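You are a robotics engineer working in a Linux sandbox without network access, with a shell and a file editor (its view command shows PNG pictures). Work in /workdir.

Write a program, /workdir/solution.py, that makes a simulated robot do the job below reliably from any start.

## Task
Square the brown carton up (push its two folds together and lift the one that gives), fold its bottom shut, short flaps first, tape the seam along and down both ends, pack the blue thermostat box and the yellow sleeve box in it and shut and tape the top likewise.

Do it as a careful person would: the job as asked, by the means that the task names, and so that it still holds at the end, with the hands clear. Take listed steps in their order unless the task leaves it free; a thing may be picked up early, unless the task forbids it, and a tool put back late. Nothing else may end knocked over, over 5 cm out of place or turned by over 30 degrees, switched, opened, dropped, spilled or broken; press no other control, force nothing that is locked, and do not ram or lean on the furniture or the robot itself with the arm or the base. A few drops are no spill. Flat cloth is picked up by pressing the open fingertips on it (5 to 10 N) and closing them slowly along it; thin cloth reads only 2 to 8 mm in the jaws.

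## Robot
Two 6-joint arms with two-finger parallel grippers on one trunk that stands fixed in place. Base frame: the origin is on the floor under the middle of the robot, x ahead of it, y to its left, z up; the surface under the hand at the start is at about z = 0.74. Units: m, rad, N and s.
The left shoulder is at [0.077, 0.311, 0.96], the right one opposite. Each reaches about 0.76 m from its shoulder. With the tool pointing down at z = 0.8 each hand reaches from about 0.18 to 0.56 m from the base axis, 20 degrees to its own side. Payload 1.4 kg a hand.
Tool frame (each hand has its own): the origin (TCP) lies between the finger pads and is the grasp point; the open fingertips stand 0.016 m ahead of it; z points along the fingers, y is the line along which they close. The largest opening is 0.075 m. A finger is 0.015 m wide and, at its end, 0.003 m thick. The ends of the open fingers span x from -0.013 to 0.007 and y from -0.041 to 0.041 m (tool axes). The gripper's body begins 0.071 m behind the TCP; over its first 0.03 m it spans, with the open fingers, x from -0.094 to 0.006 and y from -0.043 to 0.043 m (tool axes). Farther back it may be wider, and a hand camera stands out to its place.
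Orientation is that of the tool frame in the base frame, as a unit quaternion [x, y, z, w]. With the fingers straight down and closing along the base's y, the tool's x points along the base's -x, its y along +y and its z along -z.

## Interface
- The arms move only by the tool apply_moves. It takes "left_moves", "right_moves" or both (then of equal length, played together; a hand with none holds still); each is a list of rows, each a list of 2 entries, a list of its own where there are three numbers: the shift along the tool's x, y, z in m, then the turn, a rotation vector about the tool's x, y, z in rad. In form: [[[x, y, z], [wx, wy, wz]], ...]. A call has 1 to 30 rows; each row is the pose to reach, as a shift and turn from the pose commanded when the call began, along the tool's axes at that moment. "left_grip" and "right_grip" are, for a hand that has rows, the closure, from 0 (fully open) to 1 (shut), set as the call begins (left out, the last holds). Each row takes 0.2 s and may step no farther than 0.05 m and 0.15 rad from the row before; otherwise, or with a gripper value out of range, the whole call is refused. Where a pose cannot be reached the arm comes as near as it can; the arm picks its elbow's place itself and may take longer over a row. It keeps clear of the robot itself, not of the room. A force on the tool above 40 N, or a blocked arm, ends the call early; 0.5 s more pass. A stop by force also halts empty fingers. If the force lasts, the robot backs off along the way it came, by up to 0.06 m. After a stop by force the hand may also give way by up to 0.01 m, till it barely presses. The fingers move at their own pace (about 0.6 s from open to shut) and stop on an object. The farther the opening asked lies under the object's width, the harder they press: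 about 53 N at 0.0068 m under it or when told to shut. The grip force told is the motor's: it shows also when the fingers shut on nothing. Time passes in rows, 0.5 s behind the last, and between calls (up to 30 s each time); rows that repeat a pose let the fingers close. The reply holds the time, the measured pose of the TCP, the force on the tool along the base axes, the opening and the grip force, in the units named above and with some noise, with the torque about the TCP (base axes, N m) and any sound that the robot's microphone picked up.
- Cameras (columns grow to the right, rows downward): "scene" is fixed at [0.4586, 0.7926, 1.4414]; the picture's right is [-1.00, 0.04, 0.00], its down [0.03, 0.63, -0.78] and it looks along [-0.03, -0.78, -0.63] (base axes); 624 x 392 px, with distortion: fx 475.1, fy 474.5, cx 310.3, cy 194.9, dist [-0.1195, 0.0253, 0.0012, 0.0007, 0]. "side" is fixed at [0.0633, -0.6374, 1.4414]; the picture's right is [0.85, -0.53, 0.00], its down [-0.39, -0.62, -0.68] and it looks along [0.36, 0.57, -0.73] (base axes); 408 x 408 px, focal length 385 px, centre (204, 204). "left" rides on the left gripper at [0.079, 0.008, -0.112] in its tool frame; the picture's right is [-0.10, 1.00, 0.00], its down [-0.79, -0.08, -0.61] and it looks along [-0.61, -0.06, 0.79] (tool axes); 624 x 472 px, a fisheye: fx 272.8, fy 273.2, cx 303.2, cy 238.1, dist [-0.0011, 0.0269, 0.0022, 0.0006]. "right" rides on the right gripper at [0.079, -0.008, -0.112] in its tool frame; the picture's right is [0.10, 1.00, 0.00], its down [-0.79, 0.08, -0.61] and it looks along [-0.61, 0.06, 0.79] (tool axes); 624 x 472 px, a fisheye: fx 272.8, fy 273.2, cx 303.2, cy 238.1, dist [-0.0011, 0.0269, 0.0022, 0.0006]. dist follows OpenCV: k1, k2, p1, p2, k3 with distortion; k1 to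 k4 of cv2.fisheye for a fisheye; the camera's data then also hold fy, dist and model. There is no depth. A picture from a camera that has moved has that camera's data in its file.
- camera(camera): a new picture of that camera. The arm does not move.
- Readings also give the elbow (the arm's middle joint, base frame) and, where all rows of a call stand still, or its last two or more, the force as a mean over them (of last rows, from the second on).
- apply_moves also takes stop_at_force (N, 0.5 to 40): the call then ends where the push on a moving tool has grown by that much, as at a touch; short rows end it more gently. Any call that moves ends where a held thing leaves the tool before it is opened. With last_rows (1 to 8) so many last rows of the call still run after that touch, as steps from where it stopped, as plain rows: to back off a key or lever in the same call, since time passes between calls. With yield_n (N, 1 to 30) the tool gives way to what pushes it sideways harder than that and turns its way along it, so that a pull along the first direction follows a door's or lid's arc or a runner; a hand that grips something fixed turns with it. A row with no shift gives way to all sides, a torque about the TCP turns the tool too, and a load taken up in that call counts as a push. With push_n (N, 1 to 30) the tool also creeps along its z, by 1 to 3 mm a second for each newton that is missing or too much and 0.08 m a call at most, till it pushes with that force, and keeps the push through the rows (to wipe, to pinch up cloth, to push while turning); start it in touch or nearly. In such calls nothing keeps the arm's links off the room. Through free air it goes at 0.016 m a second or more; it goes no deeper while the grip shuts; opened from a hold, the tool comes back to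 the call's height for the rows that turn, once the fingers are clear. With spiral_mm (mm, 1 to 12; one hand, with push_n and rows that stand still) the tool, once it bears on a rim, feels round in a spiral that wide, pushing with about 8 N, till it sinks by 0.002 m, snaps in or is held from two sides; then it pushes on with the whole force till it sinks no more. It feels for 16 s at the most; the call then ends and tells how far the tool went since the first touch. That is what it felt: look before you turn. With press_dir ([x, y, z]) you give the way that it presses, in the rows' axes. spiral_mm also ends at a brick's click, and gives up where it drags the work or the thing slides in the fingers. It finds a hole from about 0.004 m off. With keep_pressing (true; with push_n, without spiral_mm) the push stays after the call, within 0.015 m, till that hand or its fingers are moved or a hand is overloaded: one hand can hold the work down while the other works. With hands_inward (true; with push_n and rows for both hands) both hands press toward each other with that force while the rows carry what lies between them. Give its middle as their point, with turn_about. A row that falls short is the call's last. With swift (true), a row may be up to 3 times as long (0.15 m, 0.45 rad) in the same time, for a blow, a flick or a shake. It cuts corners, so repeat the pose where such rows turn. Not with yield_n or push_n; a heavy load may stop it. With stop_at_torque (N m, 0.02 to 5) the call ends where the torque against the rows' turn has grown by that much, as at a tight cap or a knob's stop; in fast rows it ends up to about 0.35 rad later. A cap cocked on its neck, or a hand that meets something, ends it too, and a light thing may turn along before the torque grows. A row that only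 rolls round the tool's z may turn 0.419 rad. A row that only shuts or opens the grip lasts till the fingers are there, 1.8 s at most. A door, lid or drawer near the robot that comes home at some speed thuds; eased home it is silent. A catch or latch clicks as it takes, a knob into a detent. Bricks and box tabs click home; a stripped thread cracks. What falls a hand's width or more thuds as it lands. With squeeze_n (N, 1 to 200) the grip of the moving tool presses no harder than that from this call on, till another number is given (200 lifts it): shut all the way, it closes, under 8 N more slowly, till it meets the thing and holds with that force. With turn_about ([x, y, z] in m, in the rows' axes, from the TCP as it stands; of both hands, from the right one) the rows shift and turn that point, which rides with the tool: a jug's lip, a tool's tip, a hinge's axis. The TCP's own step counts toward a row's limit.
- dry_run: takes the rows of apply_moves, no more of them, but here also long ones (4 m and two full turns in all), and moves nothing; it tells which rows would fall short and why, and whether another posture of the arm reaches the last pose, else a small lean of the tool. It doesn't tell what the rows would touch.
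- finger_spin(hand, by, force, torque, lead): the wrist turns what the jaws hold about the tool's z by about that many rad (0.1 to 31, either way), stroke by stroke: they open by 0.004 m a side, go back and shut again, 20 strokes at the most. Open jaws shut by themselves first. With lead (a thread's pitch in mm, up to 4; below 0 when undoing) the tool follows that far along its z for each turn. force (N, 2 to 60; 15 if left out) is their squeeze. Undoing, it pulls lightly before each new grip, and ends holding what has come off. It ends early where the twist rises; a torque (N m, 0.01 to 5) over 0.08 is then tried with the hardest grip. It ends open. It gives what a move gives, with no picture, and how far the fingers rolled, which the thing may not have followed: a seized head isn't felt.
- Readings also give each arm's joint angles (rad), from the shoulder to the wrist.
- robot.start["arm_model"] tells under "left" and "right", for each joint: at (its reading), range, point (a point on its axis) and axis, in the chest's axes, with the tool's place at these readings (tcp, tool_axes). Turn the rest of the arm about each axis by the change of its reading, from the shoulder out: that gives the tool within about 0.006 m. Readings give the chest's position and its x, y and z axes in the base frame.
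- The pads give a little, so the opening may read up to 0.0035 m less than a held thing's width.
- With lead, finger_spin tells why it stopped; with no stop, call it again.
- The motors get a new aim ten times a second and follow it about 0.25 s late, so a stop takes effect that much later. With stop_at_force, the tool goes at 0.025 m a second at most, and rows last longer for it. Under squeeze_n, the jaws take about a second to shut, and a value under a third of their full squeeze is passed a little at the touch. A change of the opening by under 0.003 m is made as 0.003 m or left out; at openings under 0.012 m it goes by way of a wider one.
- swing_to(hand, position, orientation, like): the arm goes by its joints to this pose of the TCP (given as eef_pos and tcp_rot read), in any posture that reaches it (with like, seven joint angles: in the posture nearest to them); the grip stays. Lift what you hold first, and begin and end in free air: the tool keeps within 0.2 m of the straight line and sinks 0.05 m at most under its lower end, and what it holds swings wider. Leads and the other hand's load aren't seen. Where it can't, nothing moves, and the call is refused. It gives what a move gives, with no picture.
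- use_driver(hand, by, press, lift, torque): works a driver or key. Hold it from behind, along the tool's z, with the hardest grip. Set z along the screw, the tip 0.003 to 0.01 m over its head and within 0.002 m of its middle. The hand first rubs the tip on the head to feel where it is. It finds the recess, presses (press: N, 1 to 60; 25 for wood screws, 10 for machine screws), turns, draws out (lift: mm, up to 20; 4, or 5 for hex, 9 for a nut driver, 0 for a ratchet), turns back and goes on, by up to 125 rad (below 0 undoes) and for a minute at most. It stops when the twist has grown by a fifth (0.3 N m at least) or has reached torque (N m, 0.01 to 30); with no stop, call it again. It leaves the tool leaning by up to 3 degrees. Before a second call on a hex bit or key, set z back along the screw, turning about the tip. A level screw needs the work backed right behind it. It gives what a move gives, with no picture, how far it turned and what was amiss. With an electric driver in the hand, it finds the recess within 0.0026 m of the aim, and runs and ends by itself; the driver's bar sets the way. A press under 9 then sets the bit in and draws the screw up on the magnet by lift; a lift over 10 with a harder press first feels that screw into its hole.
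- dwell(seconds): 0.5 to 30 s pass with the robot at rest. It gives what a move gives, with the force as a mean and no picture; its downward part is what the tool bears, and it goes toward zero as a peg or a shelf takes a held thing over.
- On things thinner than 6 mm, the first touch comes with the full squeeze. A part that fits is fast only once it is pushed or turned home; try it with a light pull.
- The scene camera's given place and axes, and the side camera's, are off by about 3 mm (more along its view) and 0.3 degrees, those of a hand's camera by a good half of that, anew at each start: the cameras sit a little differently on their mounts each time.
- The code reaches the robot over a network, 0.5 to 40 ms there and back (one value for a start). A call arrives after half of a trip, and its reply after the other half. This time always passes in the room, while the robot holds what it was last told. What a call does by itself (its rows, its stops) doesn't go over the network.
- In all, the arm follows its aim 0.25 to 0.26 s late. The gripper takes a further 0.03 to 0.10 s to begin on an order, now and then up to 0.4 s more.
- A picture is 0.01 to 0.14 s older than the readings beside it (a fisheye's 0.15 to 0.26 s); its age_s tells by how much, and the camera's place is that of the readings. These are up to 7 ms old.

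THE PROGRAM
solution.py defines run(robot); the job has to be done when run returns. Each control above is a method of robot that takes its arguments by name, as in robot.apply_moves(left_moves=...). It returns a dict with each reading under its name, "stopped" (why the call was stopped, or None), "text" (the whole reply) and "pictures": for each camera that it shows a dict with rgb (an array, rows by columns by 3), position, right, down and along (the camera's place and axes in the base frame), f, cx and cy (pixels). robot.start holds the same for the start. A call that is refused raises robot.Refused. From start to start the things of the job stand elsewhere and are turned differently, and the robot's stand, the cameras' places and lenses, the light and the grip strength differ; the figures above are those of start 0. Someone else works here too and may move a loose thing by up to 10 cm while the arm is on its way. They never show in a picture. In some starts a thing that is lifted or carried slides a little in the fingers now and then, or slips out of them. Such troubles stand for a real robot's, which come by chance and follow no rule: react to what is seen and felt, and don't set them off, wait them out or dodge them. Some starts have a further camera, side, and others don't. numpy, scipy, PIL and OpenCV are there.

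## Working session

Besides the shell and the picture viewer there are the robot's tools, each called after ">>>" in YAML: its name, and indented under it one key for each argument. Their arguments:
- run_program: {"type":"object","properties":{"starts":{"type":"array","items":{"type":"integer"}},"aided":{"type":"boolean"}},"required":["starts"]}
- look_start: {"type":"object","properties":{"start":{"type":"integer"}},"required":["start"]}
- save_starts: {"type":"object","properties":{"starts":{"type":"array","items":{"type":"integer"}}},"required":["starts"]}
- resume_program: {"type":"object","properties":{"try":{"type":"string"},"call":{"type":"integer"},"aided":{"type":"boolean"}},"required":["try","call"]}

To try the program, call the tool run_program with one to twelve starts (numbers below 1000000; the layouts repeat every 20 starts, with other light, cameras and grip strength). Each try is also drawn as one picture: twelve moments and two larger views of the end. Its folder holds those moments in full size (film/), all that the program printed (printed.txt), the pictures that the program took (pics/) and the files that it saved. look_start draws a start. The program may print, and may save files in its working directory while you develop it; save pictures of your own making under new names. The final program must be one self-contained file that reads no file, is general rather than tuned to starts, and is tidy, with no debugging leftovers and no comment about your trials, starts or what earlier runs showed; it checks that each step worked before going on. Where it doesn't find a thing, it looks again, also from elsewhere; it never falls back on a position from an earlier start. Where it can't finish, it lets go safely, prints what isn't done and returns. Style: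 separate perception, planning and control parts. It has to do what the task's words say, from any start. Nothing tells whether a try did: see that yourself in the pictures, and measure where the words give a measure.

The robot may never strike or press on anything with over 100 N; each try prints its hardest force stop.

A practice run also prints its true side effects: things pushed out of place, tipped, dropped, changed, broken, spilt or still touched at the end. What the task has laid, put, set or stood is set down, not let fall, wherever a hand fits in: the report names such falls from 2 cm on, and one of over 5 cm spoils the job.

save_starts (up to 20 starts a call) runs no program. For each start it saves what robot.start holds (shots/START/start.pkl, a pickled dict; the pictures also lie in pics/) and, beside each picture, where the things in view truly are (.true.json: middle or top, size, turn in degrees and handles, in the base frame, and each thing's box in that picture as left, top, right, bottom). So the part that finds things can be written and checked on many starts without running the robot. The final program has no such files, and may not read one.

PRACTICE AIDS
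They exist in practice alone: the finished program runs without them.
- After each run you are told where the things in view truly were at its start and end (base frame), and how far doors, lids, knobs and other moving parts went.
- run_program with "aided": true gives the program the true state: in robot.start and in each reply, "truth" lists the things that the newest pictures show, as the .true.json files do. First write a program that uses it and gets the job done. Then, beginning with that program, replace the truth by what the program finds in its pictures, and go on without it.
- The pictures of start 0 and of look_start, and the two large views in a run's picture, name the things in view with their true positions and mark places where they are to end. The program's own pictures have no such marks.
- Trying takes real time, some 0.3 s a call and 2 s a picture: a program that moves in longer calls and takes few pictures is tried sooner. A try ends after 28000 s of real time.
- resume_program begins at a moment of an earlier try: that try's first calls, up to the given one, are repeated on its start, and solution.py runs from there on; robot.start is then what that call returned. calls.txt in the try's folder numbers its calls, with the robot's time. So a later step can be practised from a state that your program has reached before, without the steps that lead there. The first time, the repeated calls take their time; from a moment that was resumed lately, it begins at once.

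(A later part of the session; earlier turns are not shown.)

View /workdir/runs/128_start5016/film.png

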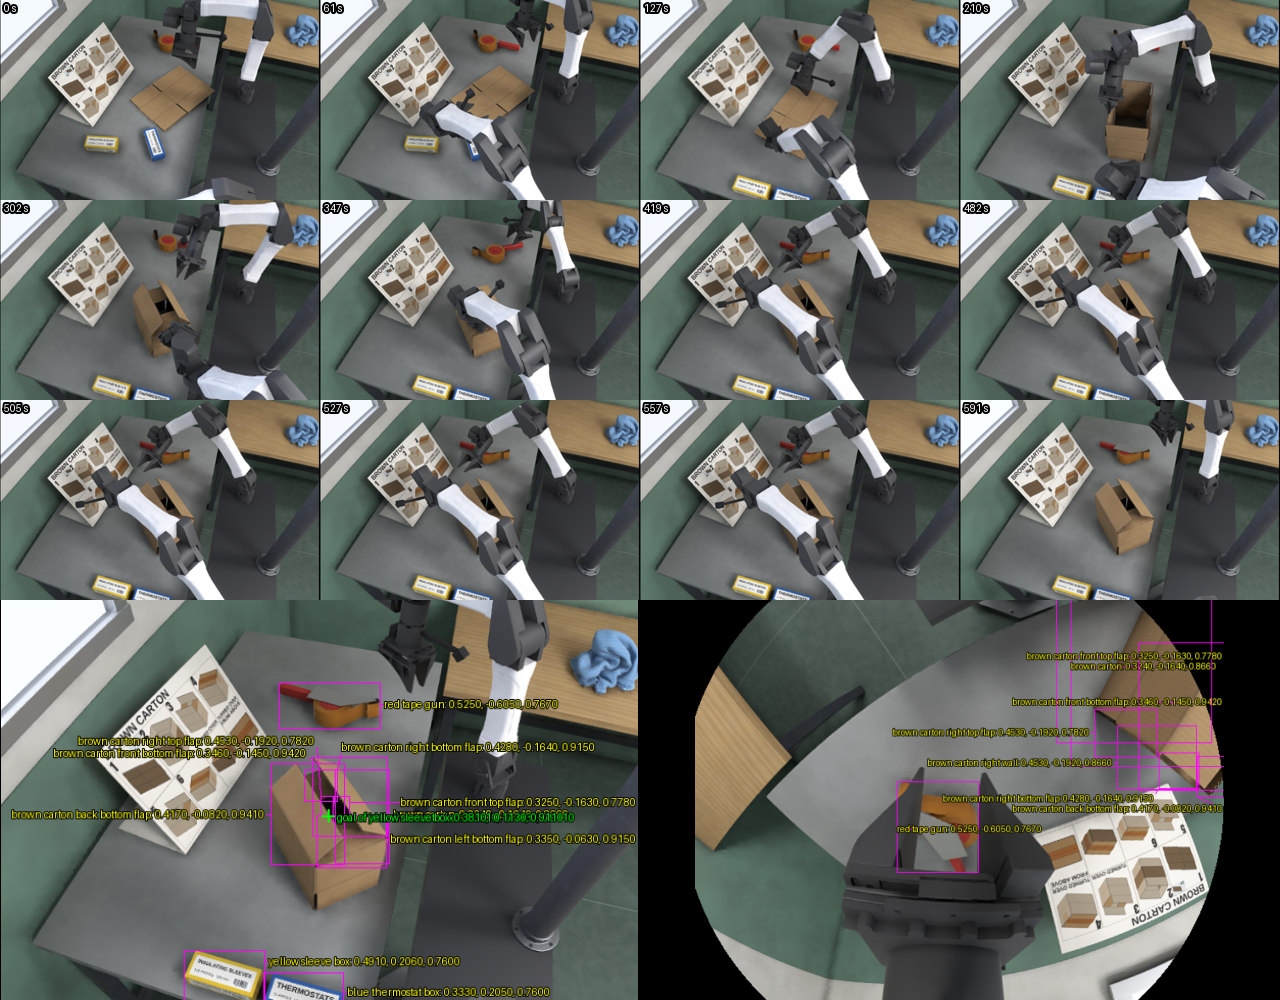

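```bash
cd /workdir; for d in runs/128_start*; do echo "== $d: $(cat $d/printed.txt)"; done; cut -c1-200 runs/128_start5016/calls.txt | sed -n 170,370p
```

```text
== runs/128_start5010: 
== runs/128_start5011: 
== runs/128_start5012: 
== runs/128_start5013: 
== runs/128_start5014: 
== runs/128_start5015: 
== runs/128_start5016: Stopped: the tape gun is not to be seen. Not done: taping the bottom, packing the boxes, folding the top shut, taping the top, putting the tape gun back, taking the hands clear.
== runs/128_start5017: 
== runs/128_start5018: 
== runs/128_start5019: 
170 300.0 s apply_moves
171 301.9 s apply_moves
172 301.9 s camera
173 301.9 s camera
174 302.0 s camera
175 302.2 s camera
176 302.3 s camera
177 308.0 s apply_moves
178 308.0 s camera
179 308.0 s camera
180 308.1 s camera
181 311.6 s apply_moves
182 311.6 s camera
183 311.6 s camera
184 315.4 s apply_moves
185 317.7 s apply_moves
186 321.7 s apply_moves
187 321.7 s camera
188 323.3 s apply_moves
189 324.2 s apply_moves
190 325.9 s apply_moves
191 327.6 s apply_moves
192 327.6 s camera
193 327.7 s camera
194 333.9 s apply_moves
195 333.9 s camera
196 333.9 s camera
197 334.0 s camera
198 338.9 s apply_moves
199 338.9 s camera
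200 338.9 s camera
201 339.0 s camera
202 346.0 s apply_moves
203 347.3 s apply_moves
204 347.3 s camera
205 347.4 s camera
206 351.2 s apply_moves
207 353.5 s apply_moves
208 355.2 s apply_moves
209 361.8 s apply_moves
210 364.5 s apply_moves
211 366.2 s apply_moves
212 367.3 s apply_moves
213 368.3 s apply_moves
214 370.0 s apply_moves
215 374.9 s apply_moves
216 380.7 s apply_moves
217 380.7 s camera
218 380.7 s camera
219 380.8 s camera
220 387.0 s apply_moves
221 387.1 s camera
222 387.1 s camera
223 387.1 s camera
224 394.2 s apply_moves
225 394.2 s camera
226 399.1 s apply_moves
227 399.1 s camera
228 399.1 s camera
229 399.2 s camera
230 408.0 s apply_moves
231 409.7 s apply_moves
232 409.7 s camera
233 413.2 s apply_moves
234 413.2 s camera
235 413.3 s camera
236 413.3 s camera
237 417.0 s apply_moves
238 417.9 s apply_moves
239 419.3 s apply_moves
240 419.3 s camera
241 419.4 s camera
242 419.4 s camera
243 424.4 s apply_moves
244 424.4 s camera
245 427.9 s apply_moves
246 427.9 s camera
247 427.9 s camera
248 428.0 s camera
249 433.7 s apply_moves
250 433.7 s camera
251 437.2 s apply_moves
252 437.2 s camera
253 437.2 s camera
254 437.3 s camera
255 440.9 s apply_moves
256 441.8 s apply_moves
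257 443.2 s apply_moves
258 443.2 s camera
259 443.3 s camera
260 443.3 s camera
261 447.9 s apply_moves
262 448.0 s camera
263 450.8 s apply_moves
264 450.8 s camera
265 450.9 s camera
266 450.9 s camera
267 456.7 s apply_moves
268 456.7 s camera
269 459.5 s apply_moves
270 459.6 s camera
271 459.6 s camera
272 459.6 s camera
273 463.1 s apply_moves
274 464.0 s apply_moves
275 465.4 s apply_moves
276 465.4 s camera
277 465.5 s camera
278 465.5 s camera
279 470.5 s apply_moves
280 470.5 s camera
281 473.4 s apply_moves
282 473.4 s camera
283 473.5 s camera
284 473.5 s camera
285 479.2 s apply_moves
286 479.2 s camera
287 482.1 s apply_moves
288 482.1 s camera
289 482.1 s camera
290 482.2 s camera
291 485.8 s apply_moves
292 486.8 s apply_moves
293 488.2 s apply_moves
294 488.2 s camera
295 488.3 s camera
296 488.3 s camera
297 493.3 s apply_moves
298 493.3 s camera
299 496.1 s apply_moves
300 496.2 s camera
301 496.2 s camera
302 496.2 s camera
303 501.9 s apply_moves
304 501.9 s camera
305 504.8 s apply_moves
306 504.8 s camera
307 504.8 s camera
308 504.9 s camera
309 508.3 s apply_moves
310 509.2 s apply_moves
311 510.7 s apply_moves
312 510.7 s camera
313 510.7 s camera
314 510.8 s camera
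315 515.7 s apply_moves
316 515.7 s camera
317 518.6 s apply_moves
318 518.6 s camera
319 518.6 s camera
320 518.7 s camera
321 524.4 s apply_moves
322 524.4 s camera
323 527.2 s apply_moves
324 527.3 s camera
325 527.3 s camera
326 527.4 s camera
327 530.9 s apply_moves
328 531.8 s apply_moves
329 533.2 s apply_moves
330 533.2 s camera
331 533.3 s camera
332 533.3 s camera
333 537.9 s apply_moves
334 537.9 s camera
335 540.8 s apply_moves
336 540.8 s camera
337 540.8 s camera
338 540.9 s camera
339 546.5 s apply_moves
340 546.5 s camera
341 549.3 s apply_moves
342 549.4 s camera
343 549.4 s camera
344 549.4 s camera
345 552.8 s apply_moves
346 553.7 s apply_moves
347 554.6 s apply_moves
348 555.5 s apply_moves
349 556.9 s apply_moves
350 557.0 s camera
351 557.0 s camera
352 557.0 s camera
353 561.9 s apply_moves
354 561.9 s camera
355 564.8 s apply_moves
356 564.8 s camera
357 564.9 s camera
358 564.9 s camera
359 570.5 s apply_moves
360 570.5 s camera
361 573.4 s apply_moves
362 573.4 s camera
363 573.5 s camera
364 573.5 s camera
365 577.1 s apply_moves
366 578.0 s apply_moves
367 584.6 s apply_moves
368 586.9 s apply_moves
369 591.4 s apply_moves
```

```bash
cd /workdir && wc -l src/*.py && cat src/j_tape.py
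```

```text
   330 src/a_geom.py
   295 src/b_things.py
   420 src/c_see.py
   174 src/d_plan.py
   616 src/e_ways.py
   268 src/f_control.py
   208 src/g_steps.py
   246 src/h_carton.py
   106 src/i_flaps.py
   222 src/j_tape.py
   123 src/y_run.py
    89 src/z_dev.py
  3097 total


# ---------------------------------------------------------------------------------------------
# Steps: the tape gun and the tape
# ---------------------------------------------------------------------------------------------

def move_gun(cell, place):
    take(cell, "right", "tape gun", plan_gun_move, place)
    start, grasp = cell.taken_from["right"], cell.held["right"].base.inv()
    cell.body.move(step=0.012, turn=4, rest=2, right=[
        start.toward(place, share).raised(0.014) @ grasp for share in np.linspace(0, 1, 4)])
    set_down(cell, "right", place)


def turn_gun_over(cell):
    """Takes a gun that lies upside down by the end of its handle, so lightly that it swivels
    between the fingertips and hangs along them."""
    body, way = cell.body, take(cell, "right", "tape gun", plan_turning_over)
    body.grip(["right"], 1, 18)
    body.move(step=0.012, rest=2, right=way[1:])
    gun = cell.held["right"].but(rolled=180 - cell.held["right"].rolled)
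    place = Pose(way[-1].p, cell.taken_from["right"].R) @ Pose(-gun.grasp(90, 1, HANDLE_END).p)
    cell.held["right"] = gun.at(way[-1].inv() @ place)
    cell.alternatives += let_go(cell, "right").fallen()
    body.move(step=0.02, rest=2, right=[hover(way[-1])])
    cell.look("tape gun", ("right",))


def fetch_gun(cell):
    """Brings a gun that has fallen back to the right of the table, and the right way up."""
    for _ in range(8):
        gun = cell.things["tape gun"]
        if not gun.rolled and gun.y < -0.48 and max(
                gun_ease(cell, [gun.base], [grasp]) for grasp in MOVING_GRASPS) > -0.023:
            return
        spots = TURNING_SPOTS if gun.rolled else GUN_SPOTS
        if gun.rolled == 180 and any(gun.base.near(on_table(*spot), 0.02, 8) for spot in spots):
            turn_gun_over(cell)
        else:
            advance(cell, [gun], ("right", spots), ("right", STOPOVERS), ("left", HANDOVERS))
    raise Trouble("the tape gun cannot be fetched")


def lay_gun_ready(cell):
    cell.look("tape gun", ("right",))
    fetch_gun(cell)
    for _ in range(3):
        gun = cell.things["tape gun"]
        if out_of_the_way(gun.base) and gun_ease(cell, [gun.base], [WORKING_GRASP]) > 0.01:
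            return
        move_gun(cell, ready_place(cell, gun))
    raise Trouble("the tape gun does not lie so that it can be used")


def put_gun_back(cell):
    if "tape gun" not in cell.homes:
        return
    fetch_gun(cell)
    place = home_place(cell)
    for allowed in (0.012, 0.015, 0.02):
        if cell.things["tape gun"].base.near(place, allowed, 10):
            return
        move_gun(cell, place)
    raise Trouble("the tape gun is not back in its place")


FULL_TAIL, LEAST_TAIL, TAPE_CONTRAST = 0.047, 0.03, 0.12


def hold_flaps_shut(cell):
    """Presses both long flaps down with the left hand. Returns the styles of taping."""
    carton, (hold, keep) = cell.approach("carton", plan_holding, eyes=HANDS)
    stages = ((0.065, 0), (0.05, 2), (0.035, 6), (0.02, 10), (0.002, 13))
    way = [holding(carton, hold, *stage) for stage in stages]
    cell.engaged.add("left")
    cell.things["carton"] = carton.but(**dict.fromkeys(FLAPS, 90.0))
    cell.body.move(step=0.008, rest=3, left=way)
    log('held', cell.body.pose("left").p - way[-1].p) #dev
    if abs(cell.body.pose("left").p[2] - way[-1].p[2]) > 0.025:
        raise Trouble("the long flaps have not gone down flat")
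    cell.look("carton")
    return hold, keep


def lay_tape(cell, hold, keep):
    """Rolls the tape up one end, along the seam and down the other end, and cuts it there."""
    body, carton = cell.body, cell.things["carton"]
    cell.travel("right", roller_way(carton, cell.held["right"], [WAITING])[0])
    held = held_steady(cell, "right")

    def roll(path, step=0.005, rest=0):
        body.heard = ""
        body.move(step=step, turn=3, rest=rest, right=roller_way(carton, held, path))
        tell_gun(carton, path[-1]) #dev
        return body.heard

    roll([WAITING] + ONTO_FIRST_END[:1], 0.015)
    roll(ONTO_FIRST_END[1:], rest=3)
    if "rip" not in roll(UP_FIRST_END):
        raise Trouble("the tape does not catch on the carton")
    roll(FIRST_HALF, 0.006)
    off_the_seam = [holding(carton, hold, height) for height in (0.002, 0.025)]
    beside_it = [keeping(carton, keep, *stage) for stage in ((0.025, 0), (0.003, 0), (0.003, 10))]
    body.move(step=0.012, rest=2, left=off_the_seam + beside_it)
    roll(SECOND_HALF[:2])
    roll(SECOND_HALF[2:])
    if "snap" not in roll(CUTTING, rest=3):
        raise Trouble("the tape has not been cut")
    body.move(step=0.015, right=roller_way(carton, held, LEAVING))
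    body.move(step=0.015, left=[keeping(carton, keep, 0.003),
                                keeping(carton, keep, 0.04).shifted(0.02 * carton.rim.R[:, 0])])
    cell.engaged.discard("left")


def tape_holds(cell, tail):
    """Whether the tape lies along the seam and reaches so far down both ends. Each hand looks at
    its end, from low down and then, if that leaves a doubt, from above."""
    carton, pictures = cell.things["carton"], []
    cell.body.grip(HANDS, 1)
    for out, up in ((0.4, -0.13), (0.22, 0.2)):
        for hand, side in SIDE.items():
            end, place = carton.rim @ np.array([[0, side * LENGTH / 2, -0.03], [0, side * out, up]])
            with suppress(Trouble):
                pictures += cell.view(hand, end, place, near=0.14, steepness=15, aside=0.65)
        pictures += cell.eyes.take(*cell.eyes.fixed)
        carton = cell.things["carton"] = cell.measure([carton, carton.sprung()], pictures) or carton
        contrast = tape_contrast(carton, pictures, tail)
        log('tape', np.round(contrast * 100)) #dev
        if (contrast > TAPE_CONTRAST).all():
            break
    seen = np.isfinite(contrast)
    return carton.shut and seen.any() and (contrast[seen] > TAPE_CONTRAST).all()


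def tape_seam(cell):
    """Lays a strip of tape. A seam that is shut already gets another only if it needs it."""
    again = cell.things["carton"].shut
    if again and tape_holds(cell, FULL_TAIL):
        return
    lay_gun_ready(cell)
    hold, keep = hold_flaps_shut(cell)
    place = take(cell, "right", "tape gun", plan_using_gun)
    lift(cell, "right", 0.045)
    lay_tape(cell, hold, keep)
    put(cell, "right", place)
    if not tape_holds(cell, LEAST_TAIL if again else FULL_TAIL):
        raise Trouble("the tape does not stick all along")


# ---------------------------------------------------------------------------------------------
# Steps: packing
# ---------------------------------------------------------------------------------------------

def go_over_carton(cell, grip=None):
    carton, ways = cell.approach("carton", plan_going_in, grip=grip, eyes=HANDS)
    if any(cell.barred("left", cell.body.arms["left"].joints(pose)) for pose in ways["left"]):
        cell.rest("right")
    return carton


def find_inside(cell, box):
    """The box as it lies in the carton, if the left hand sees it there from above."""
    pictures = cell.eyes.take("left")
    guess = box.at(cell.things["carton"].base @ Pose(Z * floor(cell), rz(90)))
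    guess, scores = search(guess, pictures, 0.05, 50)
    log('inside', scores) #dev
    return cell.measure([guess], pictures, 0.01, 5) or guess if scores[0] > 0.25 else None


def take_from_inside(cell, name):
    """Lifts a box that has fallen into the carton. Returns whether the fingers have got it."""
    carton, box = go_over_carton(cell, 0.05), cell.things[name]
    across = (carton.base.inv() @ box.base).p[0]
    if abs(across) > 0.025:
        return False
    way = way_in(carton, floor(cell) + 0.038, np.clip(across, -0.015, 0.015))
    cell.body.move(step=0.008, rest=2, left=way)
    grasp = box.base.inv() @ way[-1]
    got = close_on(cell, "left", name, Pose(grasp.p * [1, 0, 1], rz(180) @ DOWN))
    cell.body.move(step=0.012, rest=2, left=way[2::-1])
    return got


def lower_into_carton(cell):
    """Sets the box in the left hand down in the middle of the carton, on the one before."""
    carton = go_over_carton(cell)
    lowest = held_steady(cell, "left").blocks()[0].corners()[:, 2].max()
    way = way_in(carton, floor(cell) + lowest - 0.002)
    cell.body.move(step=0.012, rest=3, left=way)
    tell('in') #dev
    if cell.body.pose("left").p[2] > way[-1].p[2] + 0.018:
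        raise Trouble("a box does not go down into the carton")
    box = let_go(cell, "left", 0.12)
    cell.body.move(step=0.015, rest=2, left=way[2::-1])
    tell('out', 'left'); log(_D['truth'].get(box.name)) #dev
    if not find_inside(cell, box):
        cell.lost[box.name] = "left"
        raise Trouble(f"the {box.name} is not to be seen in the carton")


def pack_box(cell, name):
    box = cell.things[name]
    if box.z > 0:
        take_from_inside(cell, name)
    else:
        if not possible(plan_packing, cell, box, "left"):
            shift(cell, x=0.365, y=-0.1, yaw=5.0)
            clear_the_table(cell)
        shift(cell, **PACKING_PLACE)
        middle = cell.things["carton"].rim.p
        cell.go_to_view("right", middle, middle + [0, -0.4, 0.22], near=0.38, far=0.5, steepness=20)
        take(cell, "left", name, plan_packing)
        lift(cell, "left", 0.035)
    if cell.held["left"]:
        lower_into_carton(cell)
    cell.packed.append(cell.things.pop(name).name)


def pack(cell):
    for name in BOXES:
        if name not in cell.packed:
            pack_box(cell, name)
```

```bash
cd /workdir && cat src/b_things.py src/c_see.py
```

```text
# ---------------------------------------------------------------------------------------------
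# The things of the job, as sets of blocks with a few named measures
# ---------------------------------------------------------------------------------------------

class Thing:
    """Something on the table or, with the tool's pose as its origin, in a hand.

    Its measures are attributes; but() gives a changed copy. blocks() are the parts that have its
    colour, solids() all that an arm could run into. 'doubts' tells which measures may have changed
    since it was last seen, and by about how much; 'play' tells the same while it is in a hand.
    """

    origin = Pose(Z * TABLE)
    x = y = z = yaw = pitch = roll = 0.0
    tumbled = False
    doubts = {"x": 0.02, "y": 0.02, "yaw": 8}

    def __init__(self, **measures):
        self.__dict__.update(measures)

    def but(self, **measures):
        return type(self)(**{**self.__dict__, **measures})

    @property
    def base(self):
        turn = rz(self.yaw) @ ry(self.pitch) @ rx(self.roll)
        return self.origin @ Pose([self.x, self.y, self.z], turn)

    def at(self, pose):
        """A copy with its base at this pose."""
        local = self.origin.inv() @ pose
        angles = Rotation.from_matrix(local.R).as_euler("ZYX", degrees=True)
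        return self.but(**dict(zip(("x", "y", "z", "yaw", "pitch", "roll"), [*local.p, *angles])))

    def moved_from(self, other):
        """How far it lies from another estimate; a degree counts as 2 mm."""
        distance, angle = self.base.apart(other.base)
        return distance + 0.002 * angle

    def fallen(self):
        """The ways in which it may lie after a fall."""
        return [self]

    def solids(self):
        return self.blocks()

    def probes(self):
        """Points about its place, and whether they show its colour (1) or not (-1)."""
        blocks = self.blocks()
        areas = np.array([np.sort(block.half)[1:].prod() for block in blocks])
        rng = np.random.default_rng(0)
        points = [block.pose @ (block.half * 0.95 * np.sin(rng.uniform(-1.6, 1.6, (count, 3))))
                  for block, count in zip(blocks, np.ceil(70 * areas / areas.sum()).astype(int))]
        points = on_table(self.x, self.y, self.yaw).raised(self.z).inv() @ np.vstack(points)
        return points, np.ones(len(points))


BOXES = {"blue thermostat box": "blue", "yellow sleeve box": "yellow"}
BOX_SIZE = np.array([0.135, 0.054, 0.04])


class Box(Thing):
    """One of the boxes to pack, with x along it. After a fall it may lie on its side, and with one
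    end on something that props it up by an angle."""

    on_side, prop = False, 0.0
    squeeze, weight, centre = 24, 2.0, Z * BOX_SIZE[2] / 2
    play = {"x": 0.012, "y": 0.002, "z": 0.008, "yaw": 2, "pitch": 10}

    @property
    def base(self):
        return super().base @ Pose(Z * abs(sin(self.prop)) * self.size[0] / 2, ry(self.prop))

    @property
    def doubts(self):
        return {**Thing.doubts, "prop": 5} if self.prop else Thing.doubts

    @property
    def size(self):
        return BOX_SIZE[[0, 2, 1]] if self.on_side else BOX_SIZE

    @property
    def thickness(self):
        return self.size[1]

    def fallen(self):
        return [self.but(on_side=on_side, prop=prop, tumbled=True)
                for on_side, prop in product((False, True), (0.0, 19.0, -19.0))]

    def blocks(self):
        return [Block(self.base @ Pose(Z * self.size[2] / 2), self.size)]

    def solids(self):
        above = Block(self.base @ Pose(Z * self.size[2] * 1.5), self.size)
        return self.blocks() + [above] * self.tumbled

    def grasps(self, tilts=(0, -15, 15, -30, 30, -45, -55), shifts=(0, -0.025, 0.025)):
        """The tool's poses across it, the plainest first."""
        styles = sorted(product((0, 180), tilts, shifts),
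                        key=lambda style: abs(style[1]) + 1300 * abs(style[2]))
        return [Pose(R=rz(turn)) @ Pose([shift, 0, self.size[2] - 0.011], ry(tilt) @ DOWN)
                for turn, tilt, shift in styles]

    def tipping_edges(self):
        """The y of the edges over which it can be laid flat."""
        return self.thickness / 2, -self.thickness / 2


HANDLE, HANDLE_SIZE = np.array([-0.0888, -0.017, 0.029]), np.array([0.13, 0.0215, 0.032])
ROLL = np.array([0.0353, 0.0093, 0.029])
ROLLER = np.array([0.1415, -0.05, 0.029])
HUB_RADIUS = 0.0365


class Gun(Thing):
    """The tape gun, with x from the handle to the nose. It is known by its red. It lies on its side
    plate unless a fall has left it 'rolled' onto an edge or onto its other side."""

    name, colour, rolled = "tape gun", "red", 0
    squeeze, weight, centre = 200, 5.0, np.array([0.018, 0, 0.029])
    play = {"x": 0.008, "y": 0.002, "z": 0.005, "yaw": 2, "pitch": 8, "roll": 2}
    HEIGHTS_AND_PITCHES = {0: (0.029, 0), 180: (0.027, -5), 90: (0.046, -7), -90: (0.05, -21)}

    @property
    def on_side(self):
        return abs(self.rolled) == 90

    @property
    def thickness(self):
        return HANDLE_SIZE[2 if self.on_side else 1]

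    @property
    def pose(self):
        height, pitch = self.HEIGHTS_AND_PITCHES[self.rolled]
        return self.base @ Pose(Z * height, ry(pitch) @ rx(self.rolled)) @ Pose(-Z * ROLL[2])

    def fallen(self):
        return [self.but(rolled=rolled) for rolled in self.HEIGHTS_AND_PITCHES]

    def blocks(self):
        pose, across = self.pose, 2 * HUB_RADIUS * 0.987
        hub = [Block(pose @ Pose(ROLL + Z * 0.023, rz(turn)), [across, across * 0.199, 0.001])
               for turn in np.arange(0, 180, 22.5)]
        if self.rolled == 180:
            hub = [Block(pose @ Pose(ROLL + [0, 0.012 + width / 2, -0.023]), [length, width, 0.001])
                   for length, width in ((0.064, 0.008), (0.05, 0.016), (0.028, 0.023))]
        return hub + [Block(pose @ Pose(HANDLE), HANDLE_SIZE - 0.004 * (1 - axis))
                      for axis in (X, Y, Z)]

    def solids(self):
        pose = self.pose
        roll = [Block(pose @ Pose(ROLL, rz(turn)), [0.107, 0.044, 0.058])
                for turn in (0, 45, 90, 135)]
        return roll + [Block(pose @ Pose([0.113, -0.037, 0.029]), [0.081, 0.05, 0.058]),
                       Block(pose @ Pose(HANDLE), HANDLE_SIZE)]

    def grasp(self, dip, camera=-1, along=-0.064, depth=0.003):
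        """The tool's pose across the handle, with its camera toward the nose (1) or away (-1)."""
        handle = self.base.inv() @ self.pose @ Pose([along, *HANDLE[1:]], rx(-self.rolled))
        return handle @ Pose(-Z * depth, frame(heading(0, dip), camera * X))

    def grasps(self):
        return ([self.grasp(dip, camera) for dip in (76, 62, 90) for camera in (-1, 1)]
                + [self.grasp(52), self.grasp(42), self.grasp(105, 1, -0.07)]
                + [self.grasp(120, 1, -0.08), self.grasp(132, 1, -0.095)])

    def tipping_edges(self):
        return [np.sign(self.rolled) * ROLL[2]]


class Leaflet(Thing):
    """The instruction board, leaning back from its foot. It is known by its brown drawings."""

    name, colour = "leaflet", "card"
    DRAWINGS = ((0.152, 0.195, 0.07, 0.05), (0.05, 0.195, 0.08, 0.03), (-0.15, 0.242, 0.06, 0.025),
                (0.057, 0.087, 0.06, 0.02), (-0.043, 0.075, 0.075, 0.05),
                (-0.145, 0.067, 0.085, 0.062))
    BLANKS = [(0, y, z) for y in np.linspace(-0.19, 0.19, 9) for z in (0.015, 0.14, 0.285)]

    @property
    def board(self):
        return self.base @ Pose(R=ry(28))

    def blocks(self):
        return [Block(self.board @ Pose([0, y, z]), [0.001, width, height])
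                for y, z, width, height in self.DRAWINGS]

    def solids(self):
        return [Block(self.board @ Pose([0.01, 0, 0.152]), [0.024, 0.42, 0.304]),
                Block(self.base @ Pose([0.135, 0, 0.07]), [0.12, 0.42, 0.14])]

    def probes(self):
        points, signs = super().probes()
        blanks = self.base.inv() @ self.board @ self.BLANKS
        return np.vstack([points, blanks]), np.concatenate([signs, -np.ones(len(blanks))])


LENGTH, WIDTH, HEIGHT, FLAP, CARD = 0.21, 0.15, 0.101, 0.075, 0.0036
FLAPS = ("near", "left", "far", "right")


class Carton(Thing):
    """The tube of four walls with its flaps.

    Its own frame has x across, y along the seam and z along the tube, toward the four flaps that
    are being worked on. These are named as seen from the robot and bent inward by so many degrees;
    'under' is the bend of the four at the other end. 'wall' is 90 when it is square. It lies with
    its z toward the robot, or stands.
    """

    lying, wall, under, sway = False, 90.0, 0.0, 0.0
    near = left = far = right = 0.0
    name, colour = "carton", "card"

    @property
    def upright(self):
        return self.under > 45 and not self.lying

    @property
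    def shut(self):
        return min(self.near, self.far) > 80

    @property
    def doubts(self):
        loose = {name: 8 for name in FLAPS if getattr(self, name) < 90}
        doubts = dict(Thing.doubts) if self.lying else {**Thing.doubts, **loose}
        if self.under < 45 and not self.lying:
            doubts["sway"] = 3
        if self.under < 45 and self.wall > 5 and loose:
            doubts["wall"] = 11
        return doubts

    @property
    def pose(self):
        if self.lying:
            return self.base @ Pose(Z * (CARD + WIDTH * sin(self.wall) / 2), ry(-90))
        below = FLAP if self.under < 45 else CARD / 2
        return self.base @ Pose(Z * below, ry(self.sway)) @ Pose(Z * HEIGHT / 2)

    @property
    def rim(self):
        """The frame at the middle of the long flaps' hinges."""
        return self.pose @ Pose(Z * HEIGHT / 2)

    def walls(self):
        """For each wall its length and its frame: x outward, y along it."""
        h, s = WIDTH * sin(self.wall) / 2, WIDTH * cos(self.wall) / 2
        walls = {"near": (LENGTH, (-h, s), 180), "far": (LENGTH, (h, -s), 0),
                 "left": (WIDTH, (0, LENGTH / 2), self.wall),
                 "right": (WIDTH, (0, -LENGTH / 2), self.wall + 180)}
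        pose = self.pose
        return {name: (length, pose @ Pose([*at, 0], rz(turn)) @ Pose(X * CARD / 2))
                for name, (length, at, turn) in walls.items()}

    def hinge(self, name):
        """The frame on a flap's hinge: x outward, z along the unbent flap."""
        length, wall = self.walls()[name]
        return wall @ Pose(Z * (HEIGHT / 2 - CARD * (length == WIDTH)))

    def flap(self, name, bend):
        """The same frame, turned with the flap."""
        return self.hinge(name) @ Pose(R=ry(-bend))

    def sheared(self, wall, fixed):
        """A copy with another wall angle, in which the named wall has stayed in its place."""
        other = self.but(wall=wall)
        shift = self.walls()[fixed][1].p - other.walls()[fixed][1].p
        return other.but(x=self.x + shift[0], y=self.y + shift[1])

    def sprung(self):
        """A copy in which folded flaps have sprung back."""
        return self.but(**{name: min(getattr(self, name), 48.0) for name in FLAPS})

    def blocks(self):
        blocks = []
        for name, (length, wall) in self.walls().items():
            half = HEIGHT / 2 - CARD * (length == WIDTH)
            blocks.append(Block(wall, [CARD, length, 2 * half]))
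            for end, bend in ((np.eye(3), getattr(self, name)), (rx(180), self.under)):
                hinge = wall @ Pose(end[:, 2] * half, end @ ry(-bend))
                reach = FLAP + CARD / 2 * (bend >= 90)
                blocks.append(Block(hinge @ Pose(Z * reach / 2), [CARD, length - 0.005, reach]))
        return blocks

    def hull(self):
        """One block round it."""
        pose = self.pose
        corners = pose.inv() @ np.vstack([block.corners() for block in self.blocks()])
        low, high = corners.min(axis=0), corners.max(axis=0)
        return Block(pose @ Pose((low + high) / 2), high - low)


FLAT = Carton(lying=True, wall=2.0)


# ---------------------------------------------------------------------------------------------
# Perception
# ---------------------------------------------------------------------------------------------

def ramp(value, low, high):
    return np.clip((value - low) / (high - low), 0, 1)


def smooth(image, sigma):
    return cv2.GaussianBlur(image, (0, 0), sigma)


def lookup(image, uv):
    """An image's values at pixel positions (..., 2), interpolated; 0 outside of it."""
    flat = np.asarray(uv, np.float32).reshape(-1, 2)
    count = len(flat)
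    flat = np.pad(flat, ((0, -count % 256 + 256), (0, 0))).reshape(-1, 256, 2)
    values = cv2.remap(image, flat, None, cv2.INTER_LINEAR)
    return values.ravel()[:count].reshape(np.shape(uv)[:-1])


def cast(origin, rays, blocks):
    """How far each ray runs to the first block; infinity where it meets none."""
    reach = np.full(rays.shape[:-1], np.inf)
    for block in blocks:
        local = rays @ block.pose.R + 1e-12
        middle = ((block.pose.p - origin) @ block.pose.R) / local
        half = block.half / np.abs(local)
        enter, leave = (middle - half).max(axis=-1), (middle + half).min(axis=-1)
        reach = np.where((enter < leave) & (enter > 0), np.minimum(reach, enter), reach)
    return reach


FINGER_HULL = np.array([
    (x, y, z) for x, thickness, z in ((0.007, 0.003, 0.016), (-0.01, 0.003, 0.016),
                                      (0.007, 0.02, -0.03), (0.007, 0.032, -0.06),
                                      (0.007, 0.032, -0.075), (-0.094, 0.032, -0.055))
    for y in (0, thickness)])
HOUSING_HULL = np.array([(x, y, z) for x in (0.012, -0.094) for y in (-0.05, 0.05)
                         for z in (-0.066, -0.11, -0.2)])


class Picture:
    """A picture with its lens, the camera's pose and how well that is known (m, degrees).

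    'spheres' (centres, radii) and 'screens' (blocks) are what may stand in the way of the view.
    """

    def __init__(self, name, data, camera, doubt, spheres):
        self.name, self.camera, self.doubt = name, camera, doubt
        self.spheres, self.screens = spheres, []
        self.data = data #dev
        self.fisheye = data.get("model") == "fisheye"
        self.focal = np.array([data["f"], data.get("fy") or data["f"]], float)
        self.middle = np.array([data["cx"], data["cy"]], float)
        self.dist = np.zeros(5) if data.get("dist") is None else np.array(data["dist"], float)
        self.rgb = smooth(np.asarray(data["rgb"], np.float32), 0.6)
        rows, columns = np.indices(self.rgb.shape[:2])
        self.usable = np.ones(rows.shape, np.float32)
        if self.fisheye:
            self.usable[np.hypot(columns - self.middle[0], rows - self.middle[1]) > 305] = 0
        self.maps = {}
        self._balance()

    def _balance(self):
        """Colour as warmth (red over blue) and greenness, both nought for the picture's greys."""
        r, g, b = np.log(np.moveaxis(self.rgb, -1, 0) + 4)
        warm, green = r - b, g - (r + b) / 2
        self.light = self.rgb.max(axis=-1)
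< truncated lines 367-419 >
...     distance = np.linalg.norm(points - camera.p, axis=-1)
        rays = unit(points - camera.p)
        clear = lookup(self.usable, self.project(points, camera)) > 0.99
        clear &= cast(camera.p, rays, [SHELF, MAST] + self.screens) > distance
        centres, radii = self.spheres[0] - camera.p, self.spheres[1] + 0.008
        along = rays @ centres.T
        hit = ((centres ** 2).sum(axis=-1) - along ** 2 < radii ** 2) & (along > 0)
        return clear & ~(hit & (along < distance[..., None] + radii)).any(axis=-1)

    def on_level(self, uv, height):
        """Where the rays through these pixels meet a level plane, 2 m away at the most."""
        rays = self.rays(uv)
        drop = np.maximum(self.camera.p[2] - height, 0.05)
        reach = np.minimum(drop / np.maximum(-rays[..., 2], 1e-3), 2)
        return self.camera.p + rays * reach[..., None]

    def evidence(self, colour):
        """For each pixel 1 if it has the colour, -1 if not, 0 if it shows something known."""
        rows, columns = np.indices(self.usable.shape)[:, 2::4, 2::4]
        clear = self.clear_view(self.on_level(np.stack([columns, rows], axis=-1), TABLE))
        return (2 * self.map(colour) - 1) * cv2.resize(np.float32(clear), self.usable.shape[::-1])

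    def map(self, colour):
        """For each pixel, how much it looks like this colour, from 0 to 1."""
        if colour not in self.maps:
            self.maps[colour] = COLOURS[colour](self).astype(np.float32)
        return self.maps[colour]


def camera_pose(data):
    return Pose(data["position"], frame(data["along"], data["right"]))


class Eyes:
    """Takes pictures and knows where their cameras are."""

    def __init__(self, robot, body):
        self.robot, self.body = robot, body
        pictures = robot.start["pictures"]
        self.mounts = {hand: body.readings[hand].inv() @ camera_pose(pictures[hand])
                       for hand in HANDS}
        self.fixed = [name for name in pictures if name not in HANDS]

    def take(self, *names):
        return [self.develop(name, self.robot.camera(camera=name)["pictures"][name])
                for name in names]

    def develop(self, name, data):
        body = self.body
        spheres = [np.concatenate(part)
                   for part in zip(*[body.spheres(hand) for hand in HANDS if hand != name])]
        if name not in HANDS:
            return Picture(name, data, camera_pose(data), (0.003, 0.3), spheres)
        arm, mount = body.arms[name], self.mounts[name]
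        q = IDEAL[name].joints(camera_pose(data) @ mount.inv())
        bent = arm.give * arm.torques(q, body.loads[name])
        doubt = (0.005, 3.0) if arm is IDEAL[name] else (0.004, 0.8) if bent.any() else (0.002, 0.4)
        picture = Picture(name, data, arm.camera(q - bent, mount), doubt, spheres)
        picture.hide_gripper(arm.tool(q - bent), body.opening[name])
        picture.joints, picture.mount = q, mount
        return picture


def card_colour(p):
    return ramp(p.warm, 0.17, 0.37) * ramp(np.abs(p.green - 0.045), 0.2, 0.12)


def red_colour(p):
    return ramp(-p.green, 0.1, 0.26) * ramp(p.warm, 0.15, 0.3)


def filled(colour):
    """A colour map with the white labels inside its patches filled in."""
    mask = cv2.dilate((colour > 0.5).astype(np.uint8), np.ones((3, 3)))
    hulls = np.zeros_like(mask)
    for contour in cv2.findContours(mask, cv2.RETR_EXTERNAL, cv2.CHAIN_APPROX_SIMPLE)[0]:
        cv2.fillConvexPoly(hulls, cv2.convexHull(contour), 1)
    return np.maximum(colour, cv2.erode(hulls, np.ones((3, 3))))


def blue_colour(p):
    return filled(ramp(-p.warm, 0.18, 0.45) * ramp(np.abs(p.green), 0.25, 0.15) * (p.light > 30))


def yellow_colour(p):
    """Where the picture is overexposed, only a slight lack of blue tells yellow from white."""
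    plain = ramp(p.warm, 0.18, 0.45) * ramp(p.green / np.maximum(p.warm, 0.3), 0.2, 0.27)
    bleached = ramp(p.rgb[..., 1], 228, 244) * ramp(p.green + p.warm / 2, 0.05, 0.14)
    return filled(np.maximum(plain, bleached))


COLOURS = {"card": card_colour, "red": red_colour, "blue": blue_colour, "yellow": yellow_colour}
EDGE_SPACING = 7.0


def outline(picture, camera, blocks):
    """Samples of the blocks' common outline: block numbers, points in the blocks' own frames,
    and the directions, square to the line of sight, that lead out of the outline."""
    numbers, spots, outward = [], [], []
    for number, block in enumerate(blocks):
        eye = block.pose.inv() @ camera.p
        for axis in range(3):
            i, j = (axis + 1) % 3, (axis + 2) % 3
            for a, b in ((1, 1), (1, -1), (-1, 1), (-1, -1)):
                if (a * eye[i] > block.half[i]) == (b * eye[j] > block.half[j]):
                    continue
                middle, along = np.zeros(3), np.eye(3)[axis]
                middle[[i, j]] = a * block.half[i], b * block.half[j]
                ends = unit([middle - eye + along * block.half[axis] * s for s in (1, -1)])
                count = int(np.linalg.norm(ends[0] - ends[1]) * picture.focal[0] / EDGE_SPACING)
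                normal = unit(np.cross(along, middle - eye))
                normal = block.pose.R @ normal * np.sign(normal @ middle)
                for share in (np.arange(count) + 0.5) / max(count, 1):
                    numbers.append(number)
                    spots.append(middle + along * block.half[axis] * (2 * share - 1))
                    outward.append(normal)
    numbers, spots = np.array(numbers, int), np.reshape(spots, (-1, 3))
    outward = np.reshape(outward, (-1, 3))
    points = place_spots(blocks, numbers, spots)
    keep = picture.clear_view(points, camera)
    for pixels in (0.2, 3.0):
        beside = unit(points - camera.p) + outward * pixels / picture.focal[0]
        keep &= np.isinf(cast(camera.p, beside, blocks))
    return numbers[keep], spots[keep], outward[keep]


def place_spots(blocks, numbers, spots):
    origins = np.array([block.pose.p for block in blocks])[numbers]
    rotations = np.array([block.pose.R for block in blocks])[numbers]
    return origins + np.einsum("nij,nj->ni", rotations, spots)


def find_edges(picture, camera, colour, points, outward, reach):
    """Looks along the outward directions for where the colour ends. Returns the normals, in the
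    camera's frame, of the planes of sight through the edges, and which of them were found."""
    depth = 4
    steps = np.arange(-reach - depth, reach + depth + 1) / picture.focal[0]
    sight = unit(points - camera.p)
    uv = picture.project(camera.p + sight[:, None] + outward[:, None] * steps[:, None], camera)
    profile, usable = lookup(picture.map(colour), uv), lookup(picture.usable, uv) > 0.99
    windows = np.lib.stride_tricks.sliding_window_view(profile, 2 * depth + 1, axis=1)
    whole = np.lib.stride_tricks.sliding_window_view(usable, 2 * depth + 1, axis=1).all(axis=-1)
    drop = (windows[..., :depth].mean(axis=-1) - windows[..., depth + 1:].mean(axis=-1)) * whole
    offsets = np.arange(-reach, reach + 1)
    best = np.argmax(drop - 0.25 * np.abs(offsets) / reach, axis=1)
    rows = np.arange(len(best))
    window = windows[rows, best]
    inner, outer = window[:, :2].mean(axis=1), window[:, -2:].mean(axis=1)
    share = np.clip((window - outer[:, None]) / np.maximum(inner - outer, 0.2)[:, None], 0, 1)
    angle = (offsets[best] + share.sum(axis=1) - depth - 0.5) / picture.focal[0]
    return unit(outward - sight * angle[:, None]) @ camera.R, drop[rows, best] > 0.5


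class Fit:
    """Fits a thing's outline to pictures. 'doubts' names the measures that may change, and by how
    much; each camera may shift within its own doubt.

    Afterward: thing, cameras, errors (of the measures), for each picture the edge samples that are
    'seen' and that 'match' an edge of the thing's colour, and the 'quality', their ratio over all.
    """

    EDGE_NOISE = 2.5
    further_doubts = ()

    def __init__(self, thing, doubts, pictures, reaches=(16, 10, 6, 4)):
        self.guess, self.names, self.pictures = thing, list(doubts), pictures
        self.scale = np.concatenate([list(doubts.values()), self.further_doubts]
                                    + [np.repeat(p.doubt, 3) for p in pictures])
        state = np.zeros(len(self.scale))
        for reach in reaches:
            edges = self._measure(state, reach)
            state = self._solve(state, edges, reach)
        self.thing, self.cameras = self._thing(state), self._cameras(state)
        errors = np.sqrt(np.diag(np.linalg.inv(self.information))) * self.scale
        self.errors = dict(zip(self.names, errors))
        misses = self._misses(self.thing.blocks(), self.cameras, edges)
        self.match = np.array([(np.abs(miss) < 2.5).sum() for miss in misses])
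        self.quality = self.match.sum() / max(self.seen.sum(), 1)

    def _thing(self, state):
        return self.guess.but(**{name: getattr(self.guess, name) + change
                                 for name, change in zip(self.names, state * self.scale)})

    def _mounted_cameras(self, further):
        return [picture.camera for picture in self.pictures]

    def _cameras(self, state):
        further, shifts = np.split((state * self.scale)[len(self.names):],
                                   [len(self.further_doubts)])
        return [nudged(camera, shift)
                for camera, shift in zip(self._mounted_cameras(further), shifts.reshape(-1, 6))]

    def _measure(self, state, reach):
        blocks, edges, seen = self._thing(state).blocks(), [], []
        for picture, camera in zip(self.pictures, self._cameras(state)):
            numbers, spots, outward = outline(picture, camera, blocks)
            points = place_spots(blocks, numbers, spots)
            planes, found = find_edges(picture, camera, self.guess.colour, points, outward, reach)
            edges.append((numbers[found], spots[found], planes[found]))
            seen.append(len(found))
        self.seen = np.array(seen)
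        return edges

    def _misses(self, blocks, cameras, edges):
        """For each picture, how many pixels each sample lies off its edge."""
        misses = []
        for picture, camera, (numbers, spots, planes) in zip(self.pictures, cameras, edges):
            sights = unit(place_spots(blocks, numbers, spots) - camera.p) @ camera.R
            misses.append((sights * planes).sum(axis=1) * picture.focal[0])
        return misses

    def _solve(self, state, edges, reach):
        blocks, cameras = self._thing(state).blocks(), self._cameras(state)
        misses, slopes = np.concatenate(self._misses(blocks, cameras, edges)), []
        for k, varied in enumerate(state + np.eye(len(state)) * 0.01):
            scene = (self._thing(varied).blocks(), cameras) if k < len(self.names) else (
                blocks, self._cameras(varied))
            slopes.append((np.concatenate(self._misses(*scene, edges)) - misses) / 0.01)
        slopes, change = np.array(slopes), np.zeros(len(state))
        for width in np.geomspace(2 * reach, max(reach / 3, 1.5), 8):
            weights = 1 / (1 + ((misses + change @ slopes) / width) ** 2) ** 2
            weighted = slopes * weights / self.EDGE_NOISE ** 2
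            self.information = weighted @ slopes.T + np.eye(len(state))
            change = -np.linalg.solve(self.information, weighted @ misses + state)
        return state + change


class Calibration(Fit):
    """A fit that also finds one arm's errors, from its camera's pictures in several postures.
    Afterward 'arm' is the arm as it truly stands."""

    further_doubts = ARM_DOUBTS

    def __init__(self, hand, thing, doubts, pictures):
        self.hand = hand
        super().__init__(thing, doubts, pictures, (44, 30, 18, 10, 6, 4))

    def _mounted_cameras(self, further):
        self.arm = Arm(self.hand, further)
        return [self.arm.camera(p.joints, p.mount) if p.name == self.hand else p.camera
                for p in self.pictures]


def search(thing, pictures, distance=np.inf, turn=180.0):
    """Finds where on the table, within a distance and a turn of its present place, the thing best
    covers pixels of its colour. Returns it and the share of its probes that agree, per picture."""
    points, signs = thing.probes()
    maps = [picture.evidence(thing.colour) for picture in pictures]
    rng = np.random.default_rng(0)

    def offsets(yaws):
        return points @ np.swapaxes(rz(yaws), -1, -2) + Z * (TABLE + thing.z)

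    def allowed(places):
        x, y, yaw = places.T
        return places[(np.hypot(x - thing.x, y - thing.y) <= distance) & (np.abs(x - 0.52) < 0.36)
                      & (np.abs(y + 0.2) < 0.62) & (np.abs(wrap(yaw - thing.yaw)) <= turn)]

    def agreement(places):
        world = offsets(places[:, 2]) + (places * [1, 1, 0])[:, None]
        return np.array([(lookup(evidence, picture.project(world)) * signs).mean(axis=1)
                         for picture, evidence in zip(pictures, maps)])

    places = [np.array([[thing.x, thing.y, thing.yaw]])]
    for picture, evidence in zip(pictures, maps):
        pixels = np.argwhere(evidence > 0.3)[:, ::-1]
        if len(pixels):
            yaws = thing.yaw + rng.uniform(-turn, turn, 8000)
            picks = rng.choice(np.flatnonzero(signs > 0), len(yaws))
            probes = offsets(yaws)[np.arange(len(yaws)), picks]
            spots = picture.on_level(rng.choice(pixels, len(yaws)), probes[:, 2]) - probes
            places.append(allowed(np.column_stack([spots[:, :2], yaws]))[:700])
    places = np.vstack(places)
    for spread in (1, 0.6, 0.3, 0.15):
        best = places[np.argsort(-agreement(places).sum(axis=0))[:int(60 * spread)]]
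        scatter = rng.normal(size=(500, 3)) * spread * [0.015, 0.015, 8]
        places = np.vstack([best, allowed(rng.choice(best, 500) + scatter)])
    scores = agreement(places)
    best = np.argmax(scores.sum(axis=0))
    return thing.but(**dict(zip(("x", "y", "yaw"), places[best]))), scores[:, best]


def tape_contrast(carton, pictures, tail):
    """How much more orange than the card beside it the tape's track looks, at stations along the
    seam and so far down both ends. It is minus infinity where no picture shows a station."""
    ends = [((0, side * (LENGTH / 2 + CARD), -depth), side * Y)
            for side, depth in product((-1, 1), np.linspace(0.012, tail, 3))]
    seam = [((0, y, CARD / 2), Z) for y in np.linspace(-0.095, 0.095, 11)]
    stations, normals = np.swapaxes(ends + seam, 0, 1)
    rim, best = carton.rim, -np.inf
    for picture, side in product(pictures, (1, -1)):
        tape, card = (rim @ (stations + side * across * X) for across in (0.01, 0.045))
        facing = (unit(picture.camera.p - tape) @ rim.R * normals).sum(axis=1) > 0.4
        seen = facing & picture.clear_view(tape) & picture.clear_view(card)
        warmth = lookup(smooth(picture.warm, 1.2), picture.project(np.array([tape, card])))
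        best = np.maximum(best, np.where(seen, warmth[0] - warmth[1], -np.inf))
    return best
```

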